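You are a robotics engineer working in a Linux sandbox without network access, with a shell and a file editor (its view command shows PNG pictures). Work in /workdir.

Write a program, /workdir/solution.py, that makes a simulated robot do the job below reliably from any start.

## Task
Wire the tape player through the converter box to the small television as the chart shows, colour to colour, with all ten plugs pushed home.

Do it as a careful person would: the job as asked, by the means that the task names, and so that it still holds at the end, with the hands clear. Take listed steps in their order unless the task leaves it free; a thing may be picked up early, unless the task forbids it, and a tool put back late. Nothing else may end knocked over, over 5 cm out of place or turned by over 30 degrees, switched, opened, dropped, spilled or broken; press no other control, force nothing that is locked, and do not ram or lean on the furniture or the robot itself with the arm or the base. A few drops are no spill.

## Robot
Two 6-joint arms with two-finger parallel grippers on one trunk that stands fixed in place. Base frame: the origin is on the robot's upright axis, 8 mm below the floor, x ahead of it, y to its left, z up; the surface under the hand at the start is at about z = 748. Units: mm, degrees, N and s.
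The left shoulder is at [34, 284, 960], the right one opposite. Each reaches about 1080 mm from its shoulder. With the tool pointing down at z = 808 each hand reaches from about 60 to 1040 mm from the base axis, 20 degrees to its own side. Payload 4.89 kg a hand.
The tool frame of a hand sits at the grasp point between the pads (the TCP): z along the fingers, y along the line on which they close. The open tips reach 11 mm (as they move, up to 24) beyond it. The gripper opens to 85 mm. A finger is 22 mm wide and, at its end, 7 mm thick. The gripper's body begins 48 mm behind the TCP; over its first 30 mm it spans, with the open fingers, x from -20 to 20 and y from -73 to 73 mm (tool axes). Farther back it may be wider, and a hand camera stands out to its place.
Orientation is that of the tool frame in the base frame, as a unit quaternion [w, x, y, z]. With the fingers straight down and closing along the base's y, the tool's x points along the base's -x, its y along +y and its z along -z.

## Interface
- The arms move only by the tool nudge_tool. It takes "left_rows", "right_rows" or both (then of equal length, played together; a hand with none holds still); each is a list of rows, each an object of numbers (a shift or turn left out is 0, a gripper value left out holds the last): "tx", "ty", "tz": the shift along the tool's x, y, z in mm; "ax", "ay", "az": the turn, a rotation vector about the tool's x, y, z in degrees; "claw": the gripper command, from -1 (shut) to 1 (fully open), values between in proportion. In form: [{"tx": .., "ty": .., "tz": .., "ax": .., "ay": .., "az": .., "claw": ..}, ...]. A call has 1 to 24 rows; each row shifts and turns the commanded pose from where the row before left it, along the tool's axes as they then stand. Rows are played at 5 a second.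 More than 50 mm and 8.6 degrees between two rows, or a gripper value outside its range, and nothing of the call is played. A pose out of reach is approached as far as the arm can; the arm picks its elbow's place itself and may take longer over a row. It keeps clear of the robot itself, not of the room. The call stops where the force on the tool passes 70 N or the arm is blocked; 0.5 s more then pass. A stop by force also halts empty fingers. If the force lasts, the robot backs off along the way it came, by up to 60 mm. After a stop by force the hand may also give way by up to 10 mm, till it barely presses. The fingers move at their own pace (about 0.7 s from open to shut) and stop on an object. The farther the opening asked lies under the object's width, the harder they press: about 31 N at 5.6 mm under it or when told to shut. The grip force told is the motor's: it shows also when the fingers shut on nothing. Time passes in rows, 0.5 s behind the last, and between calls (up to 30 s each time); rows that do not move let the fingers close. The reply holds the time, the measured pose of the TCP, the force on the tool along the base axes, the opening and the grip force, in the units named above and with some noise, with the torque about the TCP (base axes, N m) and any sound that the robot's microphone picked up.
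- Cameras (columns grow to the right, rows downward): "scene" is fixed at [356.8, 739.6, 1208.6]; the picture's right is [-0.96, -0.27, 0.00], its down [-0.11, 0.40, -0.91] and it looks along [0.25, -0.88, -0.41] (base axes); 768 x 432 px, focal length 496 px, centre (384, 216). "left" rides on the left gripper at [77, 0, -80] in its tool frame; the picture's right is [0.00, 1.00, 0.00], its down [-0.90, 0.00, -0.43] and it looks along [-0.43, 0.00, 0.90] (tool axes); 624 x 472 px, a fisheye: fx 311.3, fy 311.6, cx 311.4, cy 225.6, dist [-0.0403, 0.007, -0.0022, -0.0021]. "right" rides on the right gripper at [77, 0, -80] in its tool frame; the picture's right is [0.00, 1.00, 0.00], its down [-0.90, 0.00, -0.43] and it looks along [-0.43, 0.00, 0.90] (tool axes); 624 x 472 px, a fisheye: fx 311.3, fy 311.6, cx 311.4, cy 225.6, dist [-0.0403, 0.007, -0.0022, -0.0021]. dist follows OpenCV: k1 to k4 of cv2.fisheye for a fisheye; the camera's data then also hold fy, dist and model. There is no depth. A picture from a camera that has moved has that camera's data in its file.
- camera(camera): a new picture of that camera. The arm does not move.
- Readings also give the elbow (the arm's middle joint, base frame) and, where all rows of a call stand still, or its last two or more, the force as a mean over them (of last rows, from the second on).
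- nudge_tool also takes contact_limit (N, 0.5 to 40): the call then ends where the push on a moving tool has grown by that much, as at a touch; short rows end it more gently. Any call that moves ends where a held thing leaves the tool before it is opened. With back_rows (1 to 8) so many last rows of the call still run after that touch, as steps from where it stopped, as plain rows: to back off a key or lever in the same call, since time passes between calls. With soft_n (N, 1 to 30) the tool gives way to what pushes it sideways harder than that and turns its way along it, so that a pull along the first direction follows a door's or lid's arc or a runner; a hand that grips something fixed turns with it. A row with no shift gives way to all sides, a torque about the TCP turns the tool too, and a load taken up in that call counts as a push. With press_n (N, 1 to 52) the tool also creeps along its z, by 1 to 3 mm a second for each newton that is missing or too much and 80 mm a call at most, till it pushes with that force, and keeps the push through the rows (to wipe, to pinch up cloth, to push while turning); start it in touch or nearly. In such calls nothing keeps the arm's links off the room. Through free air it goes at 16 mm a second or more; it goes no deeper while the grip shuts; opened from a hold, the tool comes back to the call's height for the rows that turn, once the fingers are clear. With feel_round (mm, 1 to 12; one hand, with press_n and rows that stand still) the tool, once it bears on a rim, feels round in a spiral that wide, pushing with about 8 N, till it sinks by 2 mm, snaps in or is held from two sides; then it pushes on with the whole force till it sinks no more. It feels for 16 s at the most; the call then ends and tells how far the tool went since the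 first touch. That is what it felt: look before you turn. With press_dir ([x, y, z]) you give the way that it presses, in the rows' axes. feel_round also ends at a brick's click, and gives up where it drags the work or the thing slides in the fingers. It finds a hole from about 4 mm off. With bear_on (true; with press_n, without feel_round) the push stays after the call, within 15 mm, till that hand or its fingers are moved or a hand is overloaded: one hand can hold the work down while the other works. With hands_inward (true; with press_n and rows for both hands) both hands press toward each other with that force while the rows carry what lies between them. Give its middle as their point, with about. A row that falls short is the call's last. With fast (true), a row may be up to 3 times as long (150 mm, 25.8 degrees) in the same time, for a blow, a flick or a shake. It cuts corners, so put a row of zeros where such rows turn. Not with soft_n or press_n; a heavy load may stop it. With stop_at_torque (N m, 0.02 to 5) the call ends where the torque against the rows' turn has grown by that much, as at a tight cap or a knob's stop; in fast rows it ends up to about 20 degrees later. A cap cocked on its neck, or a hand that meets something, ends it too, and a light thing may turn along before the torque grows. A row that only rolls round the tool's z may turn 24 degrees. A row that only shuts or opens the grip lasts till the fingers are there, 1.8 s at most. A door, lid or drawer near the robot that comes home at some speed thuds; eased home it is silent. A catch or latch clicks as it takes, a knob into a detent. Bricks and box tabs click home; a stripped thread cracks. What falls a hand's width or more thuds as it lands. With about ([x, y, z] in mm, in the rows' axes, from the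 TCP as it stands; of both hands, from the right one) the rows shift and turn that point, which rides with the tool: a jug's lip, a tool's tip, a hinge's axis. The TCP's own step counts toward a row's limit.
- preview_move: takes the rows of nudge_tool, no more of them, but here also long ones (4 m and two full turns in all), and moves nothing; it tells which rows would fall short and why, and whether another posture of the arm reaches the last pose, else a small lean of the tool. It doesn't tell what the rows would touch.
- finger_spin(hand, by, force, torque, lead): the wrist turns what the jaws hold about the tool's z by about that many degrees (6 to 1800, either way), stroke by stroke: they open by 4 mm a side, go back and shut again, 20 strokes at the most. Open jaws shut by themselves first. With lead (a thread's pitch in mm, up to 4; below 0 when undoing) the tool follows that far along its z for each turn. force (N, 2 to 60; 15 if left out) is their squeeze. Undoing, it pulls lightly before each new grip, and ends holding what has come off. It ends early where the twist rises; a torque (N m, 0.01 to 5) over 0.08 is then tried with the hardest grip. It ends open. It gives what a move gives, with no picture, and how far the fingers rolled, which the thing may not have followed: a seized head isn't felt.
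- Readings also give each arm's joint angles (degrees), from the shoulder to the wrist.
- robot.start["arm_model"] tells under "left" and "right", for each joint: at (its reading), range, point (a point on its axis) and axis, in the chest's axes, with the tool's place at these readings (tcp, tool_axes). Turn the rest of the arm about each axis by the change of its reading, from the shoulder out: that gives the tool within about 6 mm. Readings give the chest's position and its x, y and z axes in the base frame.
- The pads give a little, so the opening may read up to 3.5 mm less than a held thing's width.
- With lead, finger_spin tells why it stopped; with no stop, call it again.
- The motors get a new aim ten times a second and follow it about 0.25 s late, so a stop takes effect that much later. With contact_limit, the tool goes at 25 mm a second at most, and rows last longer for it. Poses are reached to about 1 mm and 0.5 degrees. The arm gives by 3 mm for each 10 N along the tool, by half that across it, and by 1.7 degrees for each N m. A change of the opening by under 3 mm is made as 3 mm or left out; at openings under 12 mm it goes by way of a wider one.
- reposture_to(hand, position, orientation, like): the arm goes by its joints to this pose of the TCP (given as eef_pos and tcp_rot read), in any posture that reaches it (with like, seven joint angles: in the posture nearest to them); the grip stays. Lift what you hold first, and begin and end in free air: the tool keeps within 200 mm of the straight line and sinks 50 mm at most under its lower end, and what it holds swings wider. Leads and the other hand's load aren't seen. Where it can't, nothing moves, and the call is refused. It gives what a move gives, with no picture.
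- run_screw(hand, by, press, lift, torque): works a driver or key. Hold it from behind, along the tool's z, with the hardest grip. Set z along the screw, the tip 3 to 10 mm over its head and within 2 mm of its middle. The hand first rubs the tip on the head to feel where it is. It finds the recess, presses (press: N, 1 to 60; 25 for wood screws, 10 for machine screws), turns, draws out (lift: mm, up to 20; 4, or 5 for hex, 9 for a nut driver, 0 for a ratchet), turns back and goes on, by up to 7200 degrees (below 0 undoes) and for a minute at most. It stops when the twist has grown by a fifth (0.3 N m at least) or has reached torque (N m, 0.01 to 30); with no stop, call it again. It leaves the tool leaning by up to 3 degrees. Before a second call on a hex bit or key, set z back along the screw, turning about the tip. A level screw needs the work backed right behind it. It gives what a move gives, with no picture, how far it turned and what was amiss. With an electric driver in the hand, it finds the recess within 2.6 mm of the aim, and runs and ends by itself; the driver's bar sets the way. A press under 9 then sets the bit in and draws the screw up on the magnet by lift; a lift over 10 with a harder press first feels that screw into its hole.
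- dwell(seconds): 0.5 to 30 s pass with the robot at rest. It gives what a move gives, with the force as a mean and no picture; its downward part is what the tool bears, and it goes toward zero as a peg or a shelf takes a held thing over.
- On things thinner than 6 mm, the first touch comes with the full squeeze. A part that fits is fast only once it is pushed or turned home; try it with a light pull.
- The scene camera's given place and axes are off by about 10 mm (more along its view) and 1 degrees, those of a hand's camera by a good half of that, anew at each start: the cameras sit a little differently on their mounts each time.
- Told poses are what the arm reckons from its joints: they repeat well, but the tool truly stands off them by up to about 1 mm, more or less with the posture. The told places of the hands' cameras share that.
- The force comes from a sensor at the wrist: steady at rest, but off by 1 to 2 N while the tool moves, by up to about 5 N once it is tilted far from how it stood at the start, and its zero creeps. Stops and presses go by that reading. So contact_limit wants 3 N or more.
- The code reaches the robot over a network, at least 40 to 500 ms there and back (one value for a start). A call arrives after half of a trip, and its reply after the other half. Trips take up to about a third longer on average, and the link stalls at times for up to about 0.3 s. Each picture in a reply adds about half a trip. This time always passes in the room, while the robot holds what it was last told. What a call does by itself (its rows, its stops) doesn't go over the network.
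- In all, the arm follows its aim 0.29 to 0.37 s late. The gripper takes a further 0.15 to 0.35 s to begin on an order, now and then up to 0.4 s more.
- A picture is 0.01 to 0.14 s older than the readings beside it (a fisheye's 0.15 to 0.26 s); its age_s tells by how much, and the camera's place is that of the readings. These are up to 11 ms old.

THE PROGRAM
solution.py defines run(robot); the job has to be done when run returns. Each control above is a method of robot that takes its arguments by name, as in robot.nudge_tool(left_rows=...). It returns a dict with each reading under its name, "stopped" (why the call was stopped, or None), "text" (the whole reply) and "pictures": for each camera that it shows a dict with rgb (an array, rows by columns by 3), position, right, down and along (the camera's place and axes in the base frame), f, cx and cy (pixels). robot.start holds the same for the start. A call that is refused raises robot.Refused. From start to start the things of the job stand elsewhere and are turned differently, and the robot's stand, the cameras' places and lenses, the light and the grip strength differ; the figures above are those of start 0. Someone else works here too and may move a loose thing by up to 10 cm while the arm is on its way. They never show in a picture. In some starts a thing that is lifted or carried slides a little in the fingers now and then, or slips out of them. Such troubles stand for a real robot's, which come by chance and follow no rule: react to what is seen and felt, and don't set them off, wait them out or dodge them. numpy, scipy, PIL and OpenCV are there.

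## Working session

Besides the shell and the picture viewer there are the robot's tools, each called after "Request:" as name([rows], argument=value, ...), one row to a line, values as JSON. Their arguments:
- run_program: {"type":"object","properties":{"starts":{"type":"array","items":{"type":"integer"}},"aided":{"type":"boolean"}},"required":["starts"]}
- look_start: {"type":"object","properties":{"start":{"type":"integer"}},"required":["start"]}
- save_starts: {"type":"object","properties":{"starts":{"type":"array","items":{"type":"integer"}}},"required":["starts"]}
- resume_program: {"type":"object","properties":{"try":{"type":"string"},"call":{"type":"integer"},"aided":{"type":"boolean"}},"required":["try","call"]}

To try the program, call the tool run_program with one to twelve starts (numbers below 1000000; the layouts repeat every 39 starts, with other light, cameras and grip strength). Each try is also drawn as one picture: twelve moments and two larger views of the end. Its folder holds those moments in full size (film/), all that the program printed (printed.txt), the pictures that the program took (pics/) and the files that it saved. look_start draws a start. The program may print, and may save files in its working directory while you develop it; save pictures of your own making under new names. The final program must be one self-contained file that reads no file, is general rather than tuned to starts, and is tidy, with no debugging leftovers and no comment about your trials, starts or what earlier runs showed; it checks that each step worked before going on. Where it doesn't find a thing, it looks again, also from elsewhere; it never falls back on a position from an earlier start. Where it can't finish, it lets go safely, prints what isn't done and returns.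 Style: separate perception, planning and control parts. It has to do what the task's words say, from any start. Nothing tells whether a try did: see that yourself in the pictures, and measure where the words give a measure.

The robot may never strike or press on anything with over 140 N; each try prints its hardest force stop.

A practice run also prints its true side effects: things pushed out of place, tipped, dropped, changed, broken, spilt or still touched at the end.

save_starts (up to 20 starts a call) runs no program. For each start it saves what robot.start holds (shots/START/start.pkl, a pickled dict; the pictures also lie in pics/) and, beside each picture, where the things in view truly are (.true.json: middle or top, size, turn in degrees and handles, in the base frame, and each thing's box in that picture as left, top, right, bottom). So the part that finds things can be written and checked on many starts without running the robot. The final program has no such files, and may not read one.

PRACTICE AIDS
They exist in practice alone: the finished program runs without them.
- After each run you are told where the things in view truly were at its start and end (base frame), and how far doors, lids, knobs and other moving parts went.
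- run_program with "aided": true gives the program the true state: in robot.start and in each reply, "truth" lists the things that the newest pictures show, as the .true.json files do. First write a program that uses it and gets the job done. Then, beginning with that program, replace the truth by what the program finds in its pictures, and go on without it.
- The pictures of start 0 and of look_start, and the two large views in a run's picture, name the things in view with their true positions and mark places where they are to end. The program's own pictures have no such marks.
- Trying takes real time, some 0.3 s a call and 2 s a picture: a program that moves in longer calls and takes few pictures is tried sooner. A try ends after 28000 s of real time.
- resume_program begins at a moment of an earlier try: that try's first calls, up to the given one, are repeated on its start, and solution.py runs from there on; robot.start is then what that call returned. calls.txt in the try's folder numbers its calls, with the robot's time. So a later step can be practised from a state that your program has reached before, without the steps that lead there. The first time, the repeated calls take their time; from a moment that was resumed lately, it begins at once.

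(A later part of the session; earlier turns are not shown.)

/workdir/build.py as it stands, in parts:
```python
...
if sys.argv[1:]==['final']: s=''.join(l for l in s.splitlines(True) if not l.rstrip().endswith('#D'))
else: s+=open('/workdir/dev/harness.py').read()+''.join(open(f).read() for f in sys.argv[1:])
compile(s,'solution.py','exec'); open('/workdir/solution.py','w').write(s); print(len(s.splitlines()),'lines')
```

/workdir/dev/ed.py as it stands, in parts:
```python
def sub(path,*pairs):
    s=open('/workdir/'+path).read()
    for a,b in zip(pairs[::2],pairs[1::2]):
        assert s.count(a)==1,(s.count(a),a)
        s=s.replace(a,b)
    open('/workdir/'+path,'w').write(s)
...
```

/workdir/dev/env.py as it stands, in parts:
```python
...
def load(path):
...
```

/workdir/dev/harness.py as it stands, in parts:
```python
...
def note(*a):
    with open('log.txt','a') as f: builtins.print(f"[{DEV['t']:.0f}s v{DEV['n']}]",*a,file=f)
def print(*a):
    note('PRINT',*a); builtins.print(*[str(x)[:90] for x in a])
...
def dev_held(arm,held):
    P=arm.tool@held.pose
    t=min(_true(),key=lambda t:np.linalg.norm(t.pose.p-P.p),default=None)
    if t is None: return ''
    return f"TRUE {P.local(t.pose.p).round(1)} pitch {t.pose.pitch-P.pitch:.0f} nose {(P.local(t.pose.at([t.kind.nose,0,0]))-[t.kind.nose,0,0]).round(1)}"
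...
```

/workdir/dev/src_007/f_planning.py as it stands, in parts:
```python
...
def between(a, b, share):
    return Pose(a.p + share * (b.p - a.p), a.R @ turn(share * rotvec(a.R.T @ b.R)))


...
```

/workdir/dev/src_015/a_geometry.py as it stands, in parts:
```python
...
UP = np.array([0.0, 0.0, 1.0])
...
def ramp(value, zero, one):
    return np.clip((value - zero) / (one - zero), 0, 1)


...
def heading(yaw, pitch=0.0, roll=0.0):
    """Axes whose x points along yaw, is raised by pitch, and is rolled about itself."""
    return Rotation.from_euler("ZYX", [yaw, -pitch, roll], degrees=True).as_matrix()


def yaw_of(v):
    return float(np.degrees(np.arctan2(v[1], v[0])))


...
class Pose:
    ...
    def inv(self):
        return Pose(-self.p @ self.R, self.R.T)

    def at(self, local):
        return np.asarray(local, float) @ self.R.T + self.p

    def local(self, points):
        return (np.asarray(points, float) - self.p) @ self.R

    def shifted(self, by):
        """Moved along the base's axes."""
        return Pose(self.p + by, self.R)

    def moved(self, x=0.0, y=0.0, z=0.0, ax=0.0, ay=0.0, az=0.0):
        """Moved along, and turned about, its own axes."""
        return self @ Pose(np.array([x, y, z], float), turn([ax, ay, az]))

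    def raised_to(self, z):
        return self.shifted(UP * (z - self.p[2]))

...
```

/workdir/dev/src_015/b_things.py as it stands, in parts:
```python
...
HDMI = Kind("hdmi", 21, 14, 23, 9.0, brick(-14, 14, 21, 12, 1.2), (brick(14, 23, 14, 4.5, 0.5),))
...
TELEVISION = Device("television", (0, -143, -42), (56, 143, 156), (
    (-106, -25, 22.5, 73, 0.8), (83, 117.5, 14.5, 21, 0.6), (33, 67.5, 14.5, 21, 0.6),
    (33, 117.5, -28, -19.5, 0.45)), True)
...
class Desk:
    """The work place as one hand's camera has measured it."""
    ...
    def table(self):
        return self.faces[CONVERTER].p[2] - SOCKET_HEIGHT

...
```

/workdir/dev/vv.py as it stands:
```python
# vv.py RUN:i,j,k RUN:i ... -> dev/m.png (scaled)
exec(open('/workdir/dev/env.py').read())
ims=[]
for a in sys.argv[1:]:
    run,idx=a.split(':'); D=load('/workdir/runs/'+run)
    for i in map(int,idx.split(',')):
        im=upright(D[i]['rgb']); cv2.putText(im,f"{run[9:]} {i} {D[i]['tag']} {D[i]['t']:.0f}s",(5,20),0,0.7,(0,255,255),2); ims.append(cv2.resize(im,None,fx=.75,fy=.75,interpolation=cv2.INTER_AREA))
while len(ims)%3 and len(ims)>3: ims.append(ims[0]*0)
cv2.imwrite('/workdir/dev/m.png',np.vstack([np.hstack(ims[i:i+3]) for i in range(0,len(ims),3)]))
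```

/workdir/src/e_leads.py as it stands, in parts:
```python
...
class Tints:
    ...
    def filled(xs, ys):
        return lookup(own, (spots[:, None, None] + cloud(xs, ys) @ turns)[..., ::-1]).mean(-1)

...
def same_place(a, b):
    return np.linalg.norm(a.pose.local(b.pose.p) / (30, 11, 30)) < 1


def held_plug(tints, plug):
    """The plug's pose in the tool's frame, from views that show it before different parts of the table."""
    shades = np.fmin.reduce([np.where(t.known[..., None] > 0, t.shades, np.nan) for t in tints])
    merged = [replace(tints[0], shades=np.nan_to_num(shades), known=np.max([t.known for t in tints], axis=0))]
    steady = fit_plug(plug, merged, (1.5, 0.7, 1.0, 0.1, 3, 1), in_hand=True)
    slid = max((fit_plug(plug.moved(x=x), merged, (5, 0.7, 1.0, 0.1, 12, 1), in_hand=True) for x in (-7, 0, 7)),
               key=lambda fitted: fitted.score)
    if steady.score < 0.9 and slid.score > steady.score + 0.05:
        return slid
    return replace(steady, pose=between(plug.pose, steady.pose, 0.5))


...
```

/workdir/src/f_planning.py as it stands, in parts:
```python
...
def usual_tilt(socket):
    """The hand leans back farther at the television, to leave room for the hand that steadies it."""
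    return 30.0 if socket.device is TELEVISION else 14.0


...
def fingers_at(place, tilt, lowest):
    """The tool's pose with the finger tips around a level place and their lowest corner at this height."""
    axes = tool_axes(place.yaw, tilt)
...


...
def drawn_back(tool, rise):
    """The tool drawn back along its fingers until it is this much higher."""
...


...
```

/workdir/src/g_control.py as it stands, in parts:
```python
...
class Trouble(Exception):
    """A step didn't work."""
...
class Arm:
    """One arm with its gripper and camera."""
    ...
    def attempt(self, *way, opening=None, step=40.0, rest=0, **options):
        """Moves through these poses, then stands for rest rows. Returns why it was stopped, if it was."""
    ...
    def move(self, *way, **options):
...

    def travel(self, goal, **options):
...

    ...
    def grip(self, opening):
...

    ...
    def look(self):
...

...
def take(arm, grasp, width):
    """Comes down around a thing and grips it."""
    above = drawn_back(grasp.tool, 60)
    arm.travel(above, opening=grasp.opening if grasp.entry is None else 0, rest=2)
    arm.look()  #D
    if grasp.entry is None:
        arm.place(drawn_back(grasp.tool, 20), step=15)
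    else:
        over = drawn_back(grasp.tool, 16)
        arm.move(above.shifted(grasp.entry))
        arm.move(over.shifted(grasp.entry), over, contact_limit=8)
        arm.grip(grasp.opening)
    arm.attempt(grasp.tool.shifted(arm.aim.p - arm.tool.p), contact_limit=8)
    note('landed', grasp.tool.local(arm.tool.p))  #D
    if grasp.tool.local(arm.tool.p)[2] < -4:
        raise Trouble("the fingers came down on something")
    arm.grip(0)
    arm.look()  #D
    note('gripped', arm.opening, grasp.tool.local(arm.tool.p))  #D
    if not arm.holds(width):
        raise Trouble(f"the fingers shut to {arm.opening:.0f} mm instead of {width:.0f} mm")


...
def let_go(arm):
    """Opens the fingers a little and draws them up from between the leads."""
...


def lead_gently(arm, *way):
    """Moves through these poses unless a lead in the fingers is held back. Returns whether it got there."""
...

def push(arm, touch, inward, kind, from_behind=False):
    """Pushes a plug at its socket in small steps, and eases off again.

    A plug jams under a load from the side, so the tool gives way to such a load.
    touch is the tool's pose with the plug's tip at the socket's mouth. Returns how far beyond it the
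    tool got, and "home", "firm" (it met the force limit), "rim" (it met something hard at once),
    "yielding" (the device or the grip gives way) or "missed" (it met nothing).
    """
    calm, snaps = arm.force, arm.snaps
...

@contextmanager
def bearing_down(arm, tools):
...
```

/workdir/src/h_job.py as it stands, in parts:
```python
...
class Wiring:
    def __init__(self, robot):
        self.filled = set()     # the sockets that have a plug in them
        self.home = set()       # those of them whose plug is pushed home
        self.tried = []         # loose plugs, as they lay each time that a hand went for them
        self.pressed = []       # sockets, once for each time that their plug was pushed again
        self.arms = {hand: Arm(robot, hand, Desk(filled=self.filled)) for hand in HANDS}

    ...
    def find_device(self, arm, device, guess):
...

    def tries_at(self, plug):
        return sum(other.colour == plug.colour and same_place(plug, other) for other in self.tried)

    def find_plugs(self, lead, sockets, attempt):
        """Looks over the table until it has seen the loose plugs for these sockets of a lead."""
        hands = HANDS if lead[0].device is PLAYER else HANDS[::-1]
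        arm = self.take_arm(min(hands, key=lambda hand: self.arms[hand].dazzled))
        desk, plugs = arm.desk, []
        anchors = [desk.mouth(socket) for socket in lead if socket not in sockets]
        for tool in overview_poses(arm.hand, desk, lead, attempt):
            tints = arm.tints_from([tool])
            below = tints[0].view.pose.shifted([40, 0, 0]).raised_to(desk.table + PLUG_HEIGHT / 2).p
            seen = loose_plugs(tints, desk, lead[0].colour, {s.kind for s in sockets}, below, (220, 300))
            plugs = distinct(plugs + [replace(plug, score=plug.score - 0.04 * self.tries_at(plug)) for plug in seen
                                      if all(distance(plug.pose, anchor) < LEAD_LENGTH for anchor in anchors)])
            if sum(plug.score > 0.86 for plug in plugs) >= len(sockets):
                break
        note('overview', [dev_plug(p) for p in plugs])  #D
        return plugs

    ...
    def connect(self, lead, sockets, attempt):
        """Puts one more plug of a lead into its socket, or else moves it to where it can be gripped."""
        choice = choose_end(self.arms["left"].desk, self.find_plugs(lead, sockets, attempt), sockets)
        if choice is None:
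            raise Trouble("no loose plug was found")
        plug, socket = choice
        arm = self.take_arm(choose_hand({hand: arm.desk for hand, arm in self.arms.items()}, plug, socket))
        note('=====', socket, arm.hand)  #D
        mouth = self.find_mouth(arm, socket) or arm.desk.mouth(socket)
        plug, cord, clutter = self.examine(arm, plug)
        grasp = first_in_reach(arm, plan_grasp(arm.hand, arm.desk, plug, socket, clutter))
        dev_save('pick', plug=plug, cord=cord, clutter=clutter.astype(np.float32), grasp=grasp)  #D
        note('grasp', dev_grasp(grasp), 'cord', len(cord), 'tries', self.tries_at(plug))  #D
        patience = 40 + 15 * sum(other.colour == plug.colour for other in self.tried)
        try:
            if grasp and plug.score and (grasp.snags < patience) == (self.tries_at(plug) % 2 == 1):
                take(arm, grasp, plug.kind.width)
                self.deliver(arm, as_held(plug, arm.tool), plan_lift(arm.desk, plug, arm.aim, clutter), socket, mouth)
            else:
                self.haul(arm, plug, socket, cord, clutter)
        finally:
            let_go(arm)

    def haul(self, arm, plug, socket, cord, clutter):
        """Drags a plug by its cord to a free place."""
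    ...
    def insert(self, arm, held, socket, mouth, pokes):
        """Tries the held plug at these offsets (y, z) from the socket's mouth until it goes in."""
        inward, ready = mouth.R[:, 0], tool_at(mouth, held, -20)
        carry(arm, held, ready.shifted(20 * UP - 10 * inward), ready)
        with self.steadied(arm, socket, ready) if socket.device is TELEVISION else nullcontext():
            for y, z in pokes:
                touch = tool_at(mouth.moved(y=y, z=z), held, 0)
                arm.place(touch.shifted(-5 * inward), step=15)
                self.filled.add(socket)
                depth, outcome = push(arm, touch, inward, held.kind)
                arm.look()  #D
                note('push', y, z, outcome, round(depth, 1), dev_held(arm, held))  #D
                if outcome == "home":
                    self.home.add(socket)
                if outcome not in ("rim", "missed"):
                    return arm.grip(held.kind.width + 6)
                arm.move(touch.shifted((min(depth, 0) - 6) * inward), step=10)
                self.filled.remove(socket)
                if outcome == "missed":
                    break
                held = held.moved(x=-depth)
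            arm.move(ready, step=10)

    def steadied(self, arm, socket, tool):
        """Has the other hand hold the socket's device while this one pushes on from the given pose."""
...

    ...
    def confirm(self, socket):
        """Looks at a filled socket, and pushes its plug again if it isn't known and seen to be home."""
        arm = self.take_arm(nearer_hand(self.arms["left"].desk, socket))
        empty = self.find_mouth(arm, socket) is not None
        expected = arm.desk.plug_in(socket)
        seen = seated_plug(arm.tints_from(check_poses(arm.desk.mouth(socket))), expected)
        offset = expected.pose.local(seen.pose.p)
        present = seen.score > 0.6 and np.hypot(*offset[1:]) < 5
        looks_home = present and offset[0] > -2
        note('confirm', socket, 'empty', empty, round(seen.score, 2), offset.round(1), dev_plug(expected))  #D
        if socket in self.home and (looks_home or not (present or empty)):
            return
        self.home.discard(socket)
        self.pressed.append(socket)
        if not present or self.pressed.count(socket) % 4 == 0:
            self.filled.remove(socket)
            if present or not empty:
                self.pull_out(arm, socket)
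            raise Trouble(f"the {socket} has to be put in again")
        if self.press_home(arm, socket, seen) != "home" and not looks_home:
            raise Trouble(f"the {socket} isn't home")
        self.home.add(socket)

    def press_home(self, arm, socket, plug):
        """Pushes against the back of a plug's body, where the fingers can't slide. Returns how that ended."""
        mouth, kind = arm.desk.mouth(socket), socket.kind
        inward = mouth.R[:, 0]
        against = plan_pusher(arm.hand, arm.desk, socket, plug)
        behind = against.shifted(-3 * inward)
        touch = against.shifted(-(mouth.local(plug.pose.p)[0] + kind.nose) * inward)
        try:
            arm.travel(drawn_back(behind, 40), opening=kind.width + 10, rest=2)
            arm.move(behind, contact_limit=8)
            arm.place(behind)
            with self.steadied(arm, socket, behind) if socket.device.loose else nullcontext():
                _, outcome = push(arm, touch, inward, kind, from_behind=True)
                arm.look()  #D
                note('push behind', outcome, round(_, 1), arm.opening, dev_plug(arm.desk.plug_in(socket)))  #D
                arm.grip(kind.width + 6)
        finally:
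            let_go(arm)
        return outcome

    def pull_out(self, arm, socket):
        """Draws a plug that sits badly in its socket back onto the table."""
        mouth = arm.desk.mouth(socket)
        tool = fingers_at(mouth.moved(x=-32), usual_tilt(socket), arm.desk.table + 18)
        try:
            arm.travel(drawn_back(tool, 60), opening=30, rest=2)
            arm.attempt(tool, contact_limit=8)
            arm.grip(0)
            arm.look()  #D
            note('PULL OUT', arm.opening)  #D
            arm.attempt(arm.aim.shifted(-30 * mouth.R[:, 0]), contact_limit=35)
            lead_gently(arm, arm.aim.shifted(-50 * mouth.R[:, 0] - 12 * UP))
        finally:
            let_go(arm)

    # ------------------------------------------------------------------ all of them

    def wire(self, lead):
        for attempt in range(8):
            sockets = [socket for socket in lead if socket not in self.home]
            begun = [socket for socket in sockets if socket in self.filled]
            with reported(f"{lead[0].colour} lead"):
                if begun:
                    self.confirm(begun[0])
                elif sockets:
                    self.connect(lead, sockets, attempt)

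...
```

```bash
cd /workdir && cat > /tmp/e5.py <<'EOF'
exec(open('/workdir/dev/ed.py').read())
E,F,G,H='src/e_leads.py','src/f_planning.py','src/g_control.py','src/h_job.py'
between(G,'def push(','@contextmanager','''class Push:
    """A push of a plug at its socket. touch is the tool's pose with the plug's tip at the socket's mouth."""

    def __init__(self, arm, touch, mouth, kind):
        self.arm, self.touch, self.mouth, self.kind = arm, touch, mouth, kind
        self.inward, self.calm, self.snaps = mouth.R[:, 0], arm.force, arm.snaps
        self.trace = []     # depth and force after each step

    @property
    def depth(self):
        return (self.arm.tool.p - self.touch.p) @ self.inward

    @property
    def force(self):
        return (self.calm - self.arm.force) @ self.inward

    @property
    def stalled(self):
        return self.force > 13 and any(self.depth - d < 0.7 and self.force - f > 7 for d, f in self.trace)

    def advance(self):
        """A small step inward. A plug jams under a load from the side, so the tool gives way to such a load."""
        side = self.arm.force - self.calm + self.force * self.inward
        ahead = 0.3 if np.linalg.norm(side) > 3 else 2.5 if self.force < 8 else 1.4
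        aside = 0.25 * side * ramp(np.linalg.norm(side), 0.5, 1.5)
        self.arm.attempt(self.arm.aim.shifted(ahead * self.inward + aside))
        self.trace.append((self.depth, self.force))
        dev_push(self, ahead)  #D

    def rock(self):
        """Rolls the plug to and fro about the socket's axis, to free a corner that has caught."""
        self.arm.attempt(*(self.mouth.moved(ax=roll) @ self.mouth.inv() @ self.arm.aim for roll in (4, 4, 0, -4, -4, 0)))
        dev_push(self, 0.0)  #D

    def outcome(self, limit):
        if self.arm.snaps > self.snaps:
            return "home"
        if self.force > limit or len(self.trace) > 50:
            return "firm"
        if self.depth > self.kind.home + (3 if self.force > 5 else 9):
            return "yielding" if any(force > 4 for _, force in self.trace) else "missed"
        return None

    def ease_off(self, outcome):
        if outcome == "home":
            self.arm.attempt(self.arm.aim.shifted(2.5 * self.inward))
        self.arm.attempt(between(self.arm.aim, self.arm.tool, 0.8))
        return outcome

    def in_fingers(self):
        """Pushes a plug that the fingers hold.

        Returns "home", "rim" (it met something hard at the mouth), "stuck" (it did so farther in),
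        "firm" (it met the force limit), "yielding" (the device or the grip gives way) or "missed".
        """
        outcome = None
        while not outcome:
            self.advance()
            if self.stalled:
                self.rock()
            outcome = self.outcome(36)
            if self.stalled and outcome != "home":
                outcome = "rim" if self.depth < 2.4 else outcome and "stuck"
        return self.ease_off(outcome)

    def from_behind(self):
        """Pushes against the back of a plug's body, with the fingers shut around its cord."""
        self.arm.grip(0)
        while not self.outcome(50):
            self.advance()
        return self.ease_off(self.outcome(50))


''')
sub(H,'''                depth, outcome = push(arm, touch, inward, held.kind)
                arm.look()  #D
                note('push', y, z, outcome, round(depth, 1), dev_held(arm, held))  #D
                if outcome == "home":
                    self.home.add(socket)
                if outcome not in ("rim", "missed"):
                    return arm.grip(held.kind.width + 6)
                arm.move(touch.shifted((min(depth, 0) - 6) * inward), step=10)
                self.filled.remove(socket)
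                if outcome == "missed":
                    break
                held = held.moved(x=-depth)
''','''                push = Push(arm, touch, mouth, held.kind)
                outcome = push.in_fingers()
                arm.look()  #D
                note('push', y, z, outcome, round(push.depth, 1), dev_held(arm, held))  #D
                if outcome == "home":
                    self.home.add(socket)
                if outcome in ("home", "firm", "yielding"):
                    return arm.grip(held.kind.width + 6)
                held = held.moved(x=max(-push.depth, 0))
                arm.move(touch.shifted((min(push.depth, 0) - 6) * inward), step=10)
                self.filled.remove(socket)
                if outcome != "rim":
                    break
''','''                _, outcome = push(arm, touch, inward, kind, from_behind=True)
''','''                outcome = Push(arm, touch, mouth, kind).from_behind()
''',"outcome, round(_, 1), arm.opening","outcome, round((arm.tool.p - touch.p) @ inward, 1), arm.opening",
'''        if not present or self.pressed.count(socket) % 4 == 0:
''','''        if not present or self.pressed.count(socket) % 3 == 0:
''')
between(H,'    def pull_out(','    # ----','''    def pull_out(self, arm, socket):
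        """Draws a plug that sits badly in its socket back onto the table."""
        mouth = arm.desk.mouth(socket)
        tool = fingers_at(mouth.moved(x=-32), usual_tilt(socket), arm.desk.table + 18)
        drawn = tool.shifted(-30 * mouth.R[:, 0])
        try:
            arm.travel(drawn_back(tool, 60), opening=30, rest=2)
            arm.attempt(tool, contact_limit=8)
            arm.grip(0)
            arm.look()  #D
            note('PULL OUT', arm.opening)  #D
            with self.steadied(arm, socket, drawn) if socket.device is TELEVISION else nullcontext():
                arm.attempt(drawn.raised_to(arm.aim.p[2]), contact_limit=35)
                lead_gently(arm, arm.aim.shifted(-50 * mouth.R[:, 0] - 12 * UP))
        finally:
            let_go(arm)
        if socket.device.loose:
            self.find_device(arm, socket.device, arm.desk.faces[socket.device])

''')
open('/workdir/dev/harness.py','a').write('''def dev_push(p,ahead):
    R=heading(yaw_of(p.inward)); note('   cmd',ahead,((p.arm.tool.p-p.touch.p)@R).round(1),((p.arm.force-p.calm)@R).round(1),p.arm.reply.get('heard',''),'STALL' if p.stalled else '')
''')
EOF
python /tmp/e5.py; for r in 014_start11 014_start12; do grep -B16 -m1 "push 0 0 firm" runs/$r/log.txt | tr -s ' ' | cut -c1-80 | grep cmd | sed -n '1p;6,10p'; done; grep -E " (555|556|557)\.[0-9] " runs/016_start34/calls.txt;  grep -E " (255|256)\.[0-9] " runs/016_start89/calls.txt
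```

```text
[284s v54] cmd 2.5 [-2.7 -0.7 -0.3] [ 0.1 -0.7 -0.3] 
[289s v54] cmd 2.5 [ 7.2 -1.3 -0.9] [-2.3 -0. -0.2] 
[290s v54] cmd 2.5 [ 8.2 -1. -0.8] [-5.8 -0.3 -0.5] 
[291s v54] cmd 2.5 [ 9.1 -0.8 -0.8] [-10.1 0.4 0.4] 
[292s v54] cmd 1.4 [ 9.2 -0.8 -0.7] [-13.9 1.1 0.9] 
[293s v54] cmd 1.4 [ 9.3 -0.8 -0.6] [-18.3 0.1 1.4] 
[414s v64] cmd 2.5 [-2.1 0.8 0.6] [-0.3 0.1 -0.2] 
[421s v64] cmd 2.5 [ 8.1 0.7 -0.6] [-8. -1.1 -0.2] 
[422s v64] cmd 2.5 [ 9.7 0.3 -0.8] [-10.2 -0.8 -0.1] 
[423s v64] cmd 1.4 [10.4 0.3 -0.5] [-12.4 -1.3 0.6] 
[425s v64] cmd 1.4 [10.7 0.3 -0.5] [-16. -0.5 1.6] 
[426s v64] cmd 1.4 [10.8 0.3 -0.4] [-20.6 0.1 2.1] 
346 555.5 s nudge_tool
347 556.6 s nudge_tool
348 557.7 s nudge_tool
180 255.6 s nudge_tool
181 256.5 s nudge_tool
```

```bash
cd /workdir && cat > /tmp/e6.py <<'EOF'
exec(open('/workdir/dev/ed.py').read())
E,F,G,H='src/e_leads.py','src/f_planning.py','src/g_control.py','src/h_job.py'
between(H,'''        if not present or self.pressed''','''        if self.press_home(''','''        if not present:
            self.filled.remove(socket)
            if not empty:
                self.pull_out(arm, socket)
            raise Trouble(f"the {socket} has to be put in again")
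        if self.pressed.count(socket) % 3 == 0:
            self.pull_out(arm, socket)
            raise Trouble(f"the {socket} won't go home")
''')
sub(H,'''        self.pressed.append(socket)
''','','''        if self.pressed.count(socket) % 3 == 0:
''','''        self.pressed.append(socket)
        if self.pressed.count(socket) % 3 == 0:
''','for attempt in range(8)','for attempt in range(10)')
EOF
python /tmp/e6.py; cat > dev/x_wig.py <<'EOF'
def note(*a): builtins.print(*a)
def run(robot):
    arm=Arm(robot,'right',Desk()); arm.attempt(rest=1); t0=arm.tool
    ax=heading(yaw_of(-arm.tool.R[:,0])); mouth=Pose(arm.tool.at([-1,0,26])+28*ax[:,0],ax)
    print(Push(arm,t0.shifted(5*ax[:,0]),mouth,HDMI).in_fingers())
EOF
python build.py dev/x_wig.py; grep -E " (282|283|284)\.[0-9] " runs/014_start11/calls.txt; grep -E " (412|413|414)\.[0-9] " runs/014_start12/calls.txt
```

```text
1802 lines
186 282.9 s nudge_tool
187 284.0 s nudge_tool
223 412.9 s nudge_tool
224 414.3 s nudge_tool
```

Request:
resume_program(try="016_start34", call=346, aided=true)

```text
start 34: the program ran to its end; ended at 576 s after 18 calls; force stops 0; side effects: tv screen is still touched; tv grey lead b is still touched; picture: runs/018_start34/film.png
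truly, at the start (base frame, mm): white audio lead middle [596.0, 393.0, 738.0]; white audio plug middle [730.0, 389.0, 742.0], turned -116.0 degrees; white audio plug middle [682.0, 290.0, 742.0], turned -116.0 degrees; yellow video lead middle [649.0, 209.0, 738.0]; yellow video plug middle [781.0, 235.0, 742.0], turned -103.0 degrees; yellow video plug middle [756.0, 128.0, 742.0], turned -103.0 degrees; red audio lead middle [576.0, 20.0, 738.0]; red audio plug middle [696.0, 79.0, 742.0], turned -88.0 degrees; red audio plug middle [700.0, -31.0, 742.0], turned -88.0 degrees; black picture lead middle [583.0, -120.0, 739.0]; black picture plug middle [712.0, -108.0, 742.0], turned -106.0 degrees; black picture plug middle [680.0, -213.0, 742.0], turned -110.0 degrees; grey power lead middle [484.0, -163.0, 737.0]; grey power plug middle [610.0, -125.0, 742.0], turned -100.0 degrees; grey power plug middle [596.0, -234.0, 742.0], turned -97.0 degrees; small television middle [834.0, -330.0, 835.0], turned -98.0 degrees
truly, at the end (base frame, mm): white audio lead middle [596.0, 393.0, 738.0]; white audio plug middle [730.0, 389.0, 742.0], turned -116.0 degrees; white audio plug middle [682.0, 290.0, 742.0], turned -116.0 degrees; yellow video lead middle [649.0, 209.0, 738.0]; yellow video plug middle [781.0, 235.0, 742.0], turned -103.0 degrees; yellow video plug middle [756.0, 128.0, 742.0], turned -103.0 degrees; red audio lead middle [681.0, 136.0, 758.0]; red audio plug middle [805.0, 170.0, 778.0], turned -96.0 degrees; red audio plug middle [794.0, 70.0, 778.0], turned -96.0 degrees; black picture lead middle [658.0, -152.0, 758.0]; black picture plug middle [777.0, -64.0, 778.0], turned -95.0 degrees; black picture plug middle [758.0, -268.0, 777.0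], turned -99.0 degrees; grey power lead middle [653.0, -149.0, 758.0]; grey power plug middle [772.0, -113.0, 778.0], turned -96.0 degrees; grey power plug middle [765.0, -219.0, 779.0], turned -98.0 degrees; small television middle [835.0, -330.0, 835.0], turned -98.0 degrees
   cmd 2.5 [-2.6 -0.1 -0.1] [-0.1 -0.   0.8]  
   cmd 2.5 [-0.9  0.3  0. ] [-4.  -0.6  1.2]  
   cmd 2.5 [0.4 0.6 0. ] [-8.  -0.6  1.8]  
   cmd 2.5 [0.9 0.6 0.1] [-13.2  -1.1   3.2]  
   cmd 0.3 [1.  0.6 0.2] [-12.9  -0.9   1. ]  
   cmd 1.4 [2.  0.3 0.3] [-13.7   1.6   0.6]  
   cmd 1.4 [2.4 0.3 0.3] [-16.    0.5   1.4]  
   cmd 1.4 [2.7 0.6 0.6] [-20.4  -0.8   0.2]  
   cmd 1.4 [3.2 0.5 0.5] [-22.6  -0.4   1.6]  
   cmd 1.4 [3.4 0.8 0.4] [-23.8  -0.4   0.2]  
   cmd 1.4 [4.1 0.7 0.7] [-30.6  -1.4   0.6]  
   cmd 1.4 [6.4 0.6 0.3] [-27.2  -0.3   0.2]  
   cmd 1.4 [6.4 0.7 0.3] [-31.5  -1.9   0.8]  
   cmd 1.4 [6.5 0.7 0.3] [-34.4  -1.4   1.2]  STALL
  HEARD snap
   cmd 0.0 [ 9.9  0.6 -0.5] [-25.4   2.1  -1. ] snap 
PRINT home
home
```

Request:
resume_program(try="016_start89", call=180, aided=true)

```text
start 89: the program ran to its end; ended at 269 s after 14 calls; force stops 0; side effects: tv screen is still touched; tv black lead b is still touched; picture: runs/019_start89/film.png
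truly, at the start (base frame, mm): white audio lead middle [611.0, 281.0, 745.0]; white audio plug middle [730.0, 349.0, 747.0], turned -84.0 degrees; white audio plug middle [734.0, 240.0, 747.0], turned -83.0 degrees; yellow video lead middle [609.0, 194.0, 744.0]; yellow video plug middle [743.0, 195.0, 747.0], turned -113.0 degrees; yellow video plug middle [699.0, 94.0, 747.0], turned -114.0 degrees; red audio lead middle [628.0, 48.0, 744.0]; red audio plug middle [760.0, 25.0, 747.0], turned -124.0 degrees; red audio plug middle [699.0, -66.0, 747.0], turned -124.0 degrees; black picture lead middle [605.0, -167.0, 744.0]; black picture plug middle [731.0, -129.0, 747.0], turned -98.0 degrees; black picture plug middle [716.0, -238.0, 747.0], turned -98.0 degrees; grey power lead middle [632.0, -280.0, 744.0]; grey power plug middle [773.0, -288.0, 747.0], turned -128.0 degrees; grey power plug middle [705.0, -375.0, 747.0], turned -128.0 degrees; small television middle [889.0, -350.0, 840.0], turned -94.0 degrees
truly, at the end (base frame, mm): white audio lead middle [611.0, 281.0, 745.0]; white audio plug middle [730.0, 349.0, 747.0], turned -84.0 degrees; white audio plug middle [734.0, 240.0, 747.0], turned -83.0 degrees; yellow video lead middle [609.0, 194.0, 744.0]; yellow video plug middle [743.0, 195.0, 747.0], turned -113.0 degrees; yellow video plug middle [699.0, 94.0, 747.0], turned -114.0 degrees; red audio lead middle [726.0, 114.0, 764.0]; red audio plug middle [859.0, 148.0, 783.0], turned -88.0 degrees; red audio plug middle [831.0, 49.0, 783.0], turned -94.0 degrees; black picture lead middle [658.0, -233.0, 755.0]; black picture plug middle [733.0, -131.0, 747.0], turned -81.0 degrees; black picture plug middle [807.0, -295.0, 784.0],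 turned -93.0 degrees; grey power lead middle [620.0, -302.0, 744.0]; grey power plug middle [748.0, -330.0, 747.0], turned -137.0 degrees; grey power plug middle [705.0, -375.0, 747.0], turned -123.0 degrees; small television middle [889.0, -350.0, 840.0], turned -94.0 degrees
   cmd 2.5 [-2.8  0.4  0. ] [ 0.  -0.2  0.2]  
   cmd 2.5 [-0.   0.4 -0.4] [-0.3  0.2 -1. ]  
   cmd 2.5 [ 1.9  0.4 -0.6] [-3.2  0.   0.1]  
   cmd 2.5 [ 2.6  0.4 -0.3] [-6.1  0.4  1. ]  
   cmd 2.5 [ 2.7  0.4 -0.1] [-12.5  -0.7   2.3]  
   cmd 1.4 [2.8 0.4 0. ] [-17.2  -1.4   2.8]  STALL
   cmd 0.0 [ 6.   0.6 -0.5] [-8.   0.1 -1.4]  
   cmd 1.4 [ 6.1  0.6 -0.4] [-13.3  -1.5  -0.3]  
   cmd 1.4 [ 6.2  0.6 -0.4] [-16.4  -0.4   1.5]  
   cmd 1.4 [ 7.   0.7 -0.4] [-20.8   0.8   0.7]  
  HEARD snap
   cmd 1.4 [ 8.6  0.4 -0.7] [-15.9   1.4  -1.6] snap 
PRINT home
home
```

```bash
cd /workdir && sed -i 's/self.depth - d < 0.7 and/self.depth - d < 1 and/' src/g_control.py && W=150 dev/lg 016_start42 '=====|push |HAUL|lead:|Check|PULL|gripped|grasp|landed' | sed -n '/yellow plug/,$p' | head -42
```

```text
[643s v92] ===== yellow plug in the converter left
[661s v98] grasp open 28 snags 0 cost 13 tilt 14 entry [-0. -12. 0.] cord 29 tries 1
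[676s v99] PRINT yellow lead: stopped in row 3 (left hand): contact 
[678s v100] ===== yellow plug in the converter left
[696s v106] grasp open 28 snags 0 cost 9 tilt 20 entry [10. 17.32 0.] cord 27 tries 2
[696s v106] HAUL open 20.0 snags 7 cost 13 tilt 3 entry [0. 12. 0.] [-36.98 0. -5.58] by [-85.33 -63.1 0.] [-0.15 0. -2.78]
[712s v107] landed [-0.57 -0.11 -3.35]
[714s v108] gripped 0.0 [-0.46 -0.22 -3.05]
[718s v108] PRINT yellow lead: the fingers shut to 0 mm instead of 4 mm
[721s v109] ===== yellow plug in the converter left
[738s v115] grasp open 28 snags 1 cost 10 tilt 15 entry [6. 10.39 0.] cord 29 tries 2
[738s v115] HAUL open 20.0 snags 0 cost 6 tilt 3 entry [17.32 10. 0.] [-36.41 0. -7.4] by [-79.98 -61.15 0.] [0.5 0. 9.46]
[756s v116] landed [-0.19 -0.05 -1.51]
[758s v117] gripped 1.2 [-0.04 -0.54 -1.42]
[762s v117] PRINT yellow lead: the fingers shut to 1 mm instead of 4 mm
[783s v122] ===== yellow plug in the converter left
[802s v128] grasp open 28 snags 0 cost 6 tilt 10 entry [6. 10.39 0.] cord 29 tries 2
[802s v128] HAUL open 20.0 snags 0 cost 6 tilt 3 entry [17.32 10. 0.] [-36.46 0.01 -7.4] by [-76.13 -63.54 0.] [0.73 0. 13.97]
[820s v129] landed [-0.53 -0.71 -3.06]
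[821s v130] gripped 2.5 [-0.03 -0.54 -0.68]
[844s v132] ===== yellow plug in the converter right
[862s v138] grasp open 28 snags 72 cost 101 tilt 31 entry [0. 12. 0.] cord 29 tries 1
[878s v139] landed [-0.06 0.07 -0.33]
[880s v140] gripped 3.2 [-0.27 0.16 -1.02]
[884s v140] PRINT yellow lead: the fingers shut to 3 mm instead of 12 mm
[898s v141] ===== yellow plug in the converter right
[917s v147] grasp open 28 snags 48 cost 77 tilt 32 entry [0. 12. 0.] cord 29 tries 2
[917s v147] HAUL open 20.0 snags 0 cost 6 tilt 3 entry None [-75.55 -6.7 -5.81] by [-14.9 -2.99 0.] [1.86 0. 35.58]
[932s v148] landed [0.34 0.09 0.]
[934s v149] gripped 3.2 [0.28 0.02 0.1]
[959s v151] ===== yellow plug in the converter right
[978s v157] grasp open 18 snags 1 cost 2 tilt 14 entry None cord 29 tries 2
[978s v157] HAUL open 10.0 snags 0 cost 12 tilt 3 entry None [-86.25 -6.21 -6.76] by [-9.15 -44.12 0.] [0.57 0. 10.94]
[992s v158] landed [-0.06 -0.21 -0.08]
[994s v159] gripped 2.8 [-0.13 -0.13 -0.07]
[1037s v165] ===== yellow plug in the converter right
[1056s v171] grasp open 28 snags 24 cost 45 tilt 26 entry [0. 12. 0.] cord 29 tries 3
[1071s v172] landed [-0.2 0.72 0.51]
[1073s v173] gripped 12.0 [-0.51 0.58 0.21]
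[1112s v176] push 0 0 home 14.5 TRUE [-0.5 0.2 1.] pitch 1 nose [-0.5 0.2 1.5]
[1132s v177] ===== white plug in the converter right
[1151s v183] grasp open 22 snags 17 cost 24 tilt 14 entry None cord 23 tries 1
```

```bash
cd /workdir && python dev/vv.py 016_start42:93,98,107,116,129,130,138,147,157
```

```text
(no output)
```

View /workdir/dev/m.png

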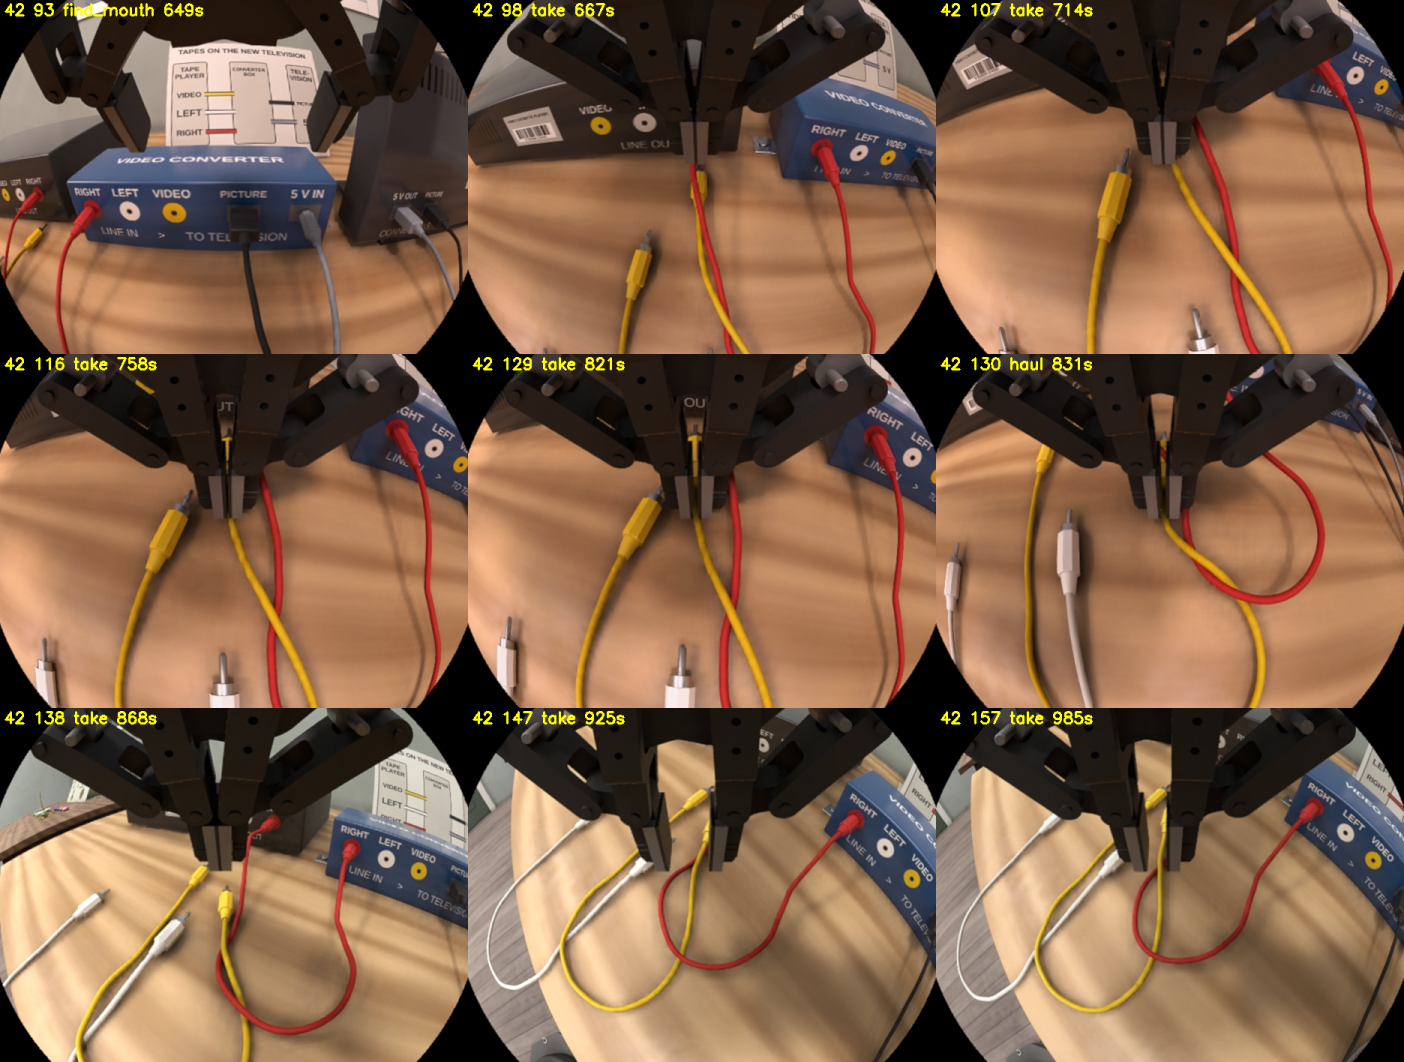

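```bash
cd /workdir && for s in 20 23 81 98; do echo "-- $s"; W=140 dev/lg 016_start$s '=====|HAUL|lead:|Check|PULL|gripped|grasp|landed|lift back [1-9]|across.*[1-9][0-9]' | grep -v "landed.* -\?0\.[0-9]* *\]" | grep -B3 -A4 -E "lead:" ; done | cut -c1-125
```

```text
-- 20
[440s v80] ===== grey plug in the television right
[454s v86] grasp open 33 snags 0 cost -2 tilt 31 entry None cord 29 tries 1
[466s v88] gripped 17.3 [0.35 0.2 -0.62]
[482s v88] PRINT grey lead: the plug has slipped out of the fingers
[484s v89] ===== grey plug in the television right
[498s v95] grasp open 33 snags 0 cost -2 tilt 31 entry None cord 29 tries 1
[510s v97] gripped 16.7 [0.25 0.2 0.02]
[577s v101] ===== yellow plug in the converter left
--
[739s v133] gripped 12.4 [-0.43 -0.33 -0.49]
[739s v133] lift back 15 225
[754s v135] across [129. 0. 0. 0.]
[771s v135] PRINT white lead: another cord hangs on the plug
[776s v137] ===== white plug in the converter left
[791s v143] grasp open 28 snags 5 cost 11 tilt 15 entry [-10. 17.32 0.] cord 25 tries 2
[791s v143] HAUL open 20.0 snags 0 cost 4 tilt 3 entry None [-66.58 -0. -9.34] by [-80.73 11.92 0.] [0.6 -0. 11.45]
[803s v145] gripped 2.3 [0.17 0.4 -0.38]
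-- 23
[848s v119] ===== white plug in the converter right
[867s v125] grasp open 28 snags 18 cost 34 tilt 2 entry [-20. 0. 0.] cord 25 tries 1
[882s v126] landed [-0.8 0.11 -5.53]
[886s v126] PRINT white lead: the fingers came down on something
[919s v131] ===== white plug in the converter right
[938s v137] grasp open 22 snags 40 cost 58 tilt 9 entry [10. 17.32 0.] cord 28 tries 2
[938s v137] HAUL open 20.0 snags 0 cost -2 tilt 3 entry None [-36.97 -0. -5.39] by [-44.22 -97.82 0.] [-0.46 -0. -8.7]
[954s v139] gripped 2.7 [0.22 0.32 -0.17]
-- 81
[156s v34] ===== red plug in the converter right
[172s v40] grasp open 18 snags 6 cost 19 tilt 15 entry [-6. 10.39 0.] cord 29 tries 1
[186s v41] landed [-0.45 0.48 -4.76]
[189s v41] PRINT red lead: the fingers came down on something
[218s v46] ===== red plug in the converter right
[235s v52] grasp open 22 snags 0 cost 12 tilt 15 entry [-6. 10.39 0.] cord 29 tries 2
[235s v52] HAUL open 20.0 snags 0 cost -2 tilt 3 entry None [-37.11 0. -5.41] by [-53.33 78.99 0.] [-0.83 -0. -15.83]
[247s v54] gripped 2.3 [0.33 -0.12 -0.33]
--
[705s v122] grasp open 28 snags 2 cost 29 tilt 26 entry [-6. -10.39 0.] cord 29 tries 1
[717s v123] landed [-0.73 0.57 -3.55]
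[719s v124] gripped 0.0 [-0.92 1.98 -1.01]
[723s v124] PRINT yellow lead: the fingers shut to 0 mm instead of 12 mm
[728s v126] ===== yellow plug in the converter left
[743s v132] grasp open 28 snags 0 cost 15 tilt 16 entry [0. 12. 0.] cord 28 tries 1
[756s v133] landed [0.19 -0.28 -1.81]
[757s v134] gripped 12.5 [0. -1.53 -0.81]
-- 98
[836s v122] grasp open 22 snags 14 cost 29 tilt 12 entry [17.32 10. 0.] cord 27 tries 1
[854s v124] gripped 12.0 [-0.19 -0.13 0.12]
[854s v124] lift back 15 631
[886s v124] PRINT white lead: the lead is held back
[889s v125] ===== white plug in the converter left
[907s v131] grasp open 18 snags 20 cost 43 tilt 12 entry [-0. -20. 0.] cord 25 tries 2
[907s v131] HAUL open 20.0 snags 0 cost 6 tilt 3 entry None [-75.88 0.04 -8.48] by [-89.79 16.28 0.] [0.79 0. 15.02]
[924s v133] gripped 3.3 [0.14 0.11 -0.71]
```

```bash
cd /workdir && cat > /tmp/e7.py <<'EOF'
exec(open('/workdir/dev/ed.py').read())
E,F,G,H='src/e_leads.py','src/f_planning.py','src/g_control.py','src/h_job.py'
sub(G,'''    arm.attempt(grasp.tool.shifted(arm.aim.p - arm.tool.p), contact_limit=8)
    note('landed', grasp.tool.local(arm.tool.p))  #D
    if grasp.tool.local(arm.tool.p)[2] < -4:
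''','''    down = grasp.tool.shifted(arm.aim.p - arm.tool.p)
    if arm.attempt(down, contact_limit=8) and grasp.tool.local(arm.tool.p)[2] < -1.2:
        note('landed first', grasp.tool.local(arm.tool.p))  #D
        arm.grip(width + 5)     # takes a finger off a cord that lies beside the thing
        arm.attempt(down, contact_limit=6)
    note('landed', grasp.tool.local(arm.tool.p))  #D
    if grasp.tool.local(arm.tool.p)[2] < -4:
''')
sub(H,'''        self.pressed = []  ''','''        self.gripped = []       # those of them that it took by the body
        self.hauled = []        # and those that it took by the cord
        self.pressed = []  ''','''    def tries_at(self, plug):
        return sum(other.colour == plug.colour and same_place(plug, other) for other in self.tried)

''','','self.tries_at(plug)) for plug in seen','times_in(self.tried, plug)) for plug in seen',"'tries', self.tries_at(plug))","'tries', times_in(self.tried, plug))",
'''        try:
            if grasp and plug.score and (grasp.snags < patience) == (self.tries_at(plug) % 2 == 1):
                take(''','''        patience += 200 * (times_in(self.hauled, plug) - times_in(self.gripped, plug))
        try:
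            if grasp and plug.score and grasp.snags < patience:
                self.gripped.append(plug)
                take(''','''                self.haul(arm''','''                self.hauled.append(plug)
                self.haul(arm''')
sub(E,'''def held_plug(''','''def times_in(record, plug):
    return sum(other.colour == plug.colour and same_place(plug, other) for other in record)


def held_plug(''')
EOF
python /tmp/e7.py; python build.py; python -c "import solution"; awk 'length>120 && !/#D$/' src/*.py
```

```text
1807 lines
        self.arm.attempt(*(self.mouth.moved(ax=roll) @ self.mouth.inv() @ self.arm.aim for roll in (4, 4, 0, -4, -4, 0)))
            plugs = distinct(plugs + [replace(plug, score=plug.score - 0.04 * times_in(self.tried, plug)) for plug in seen
```

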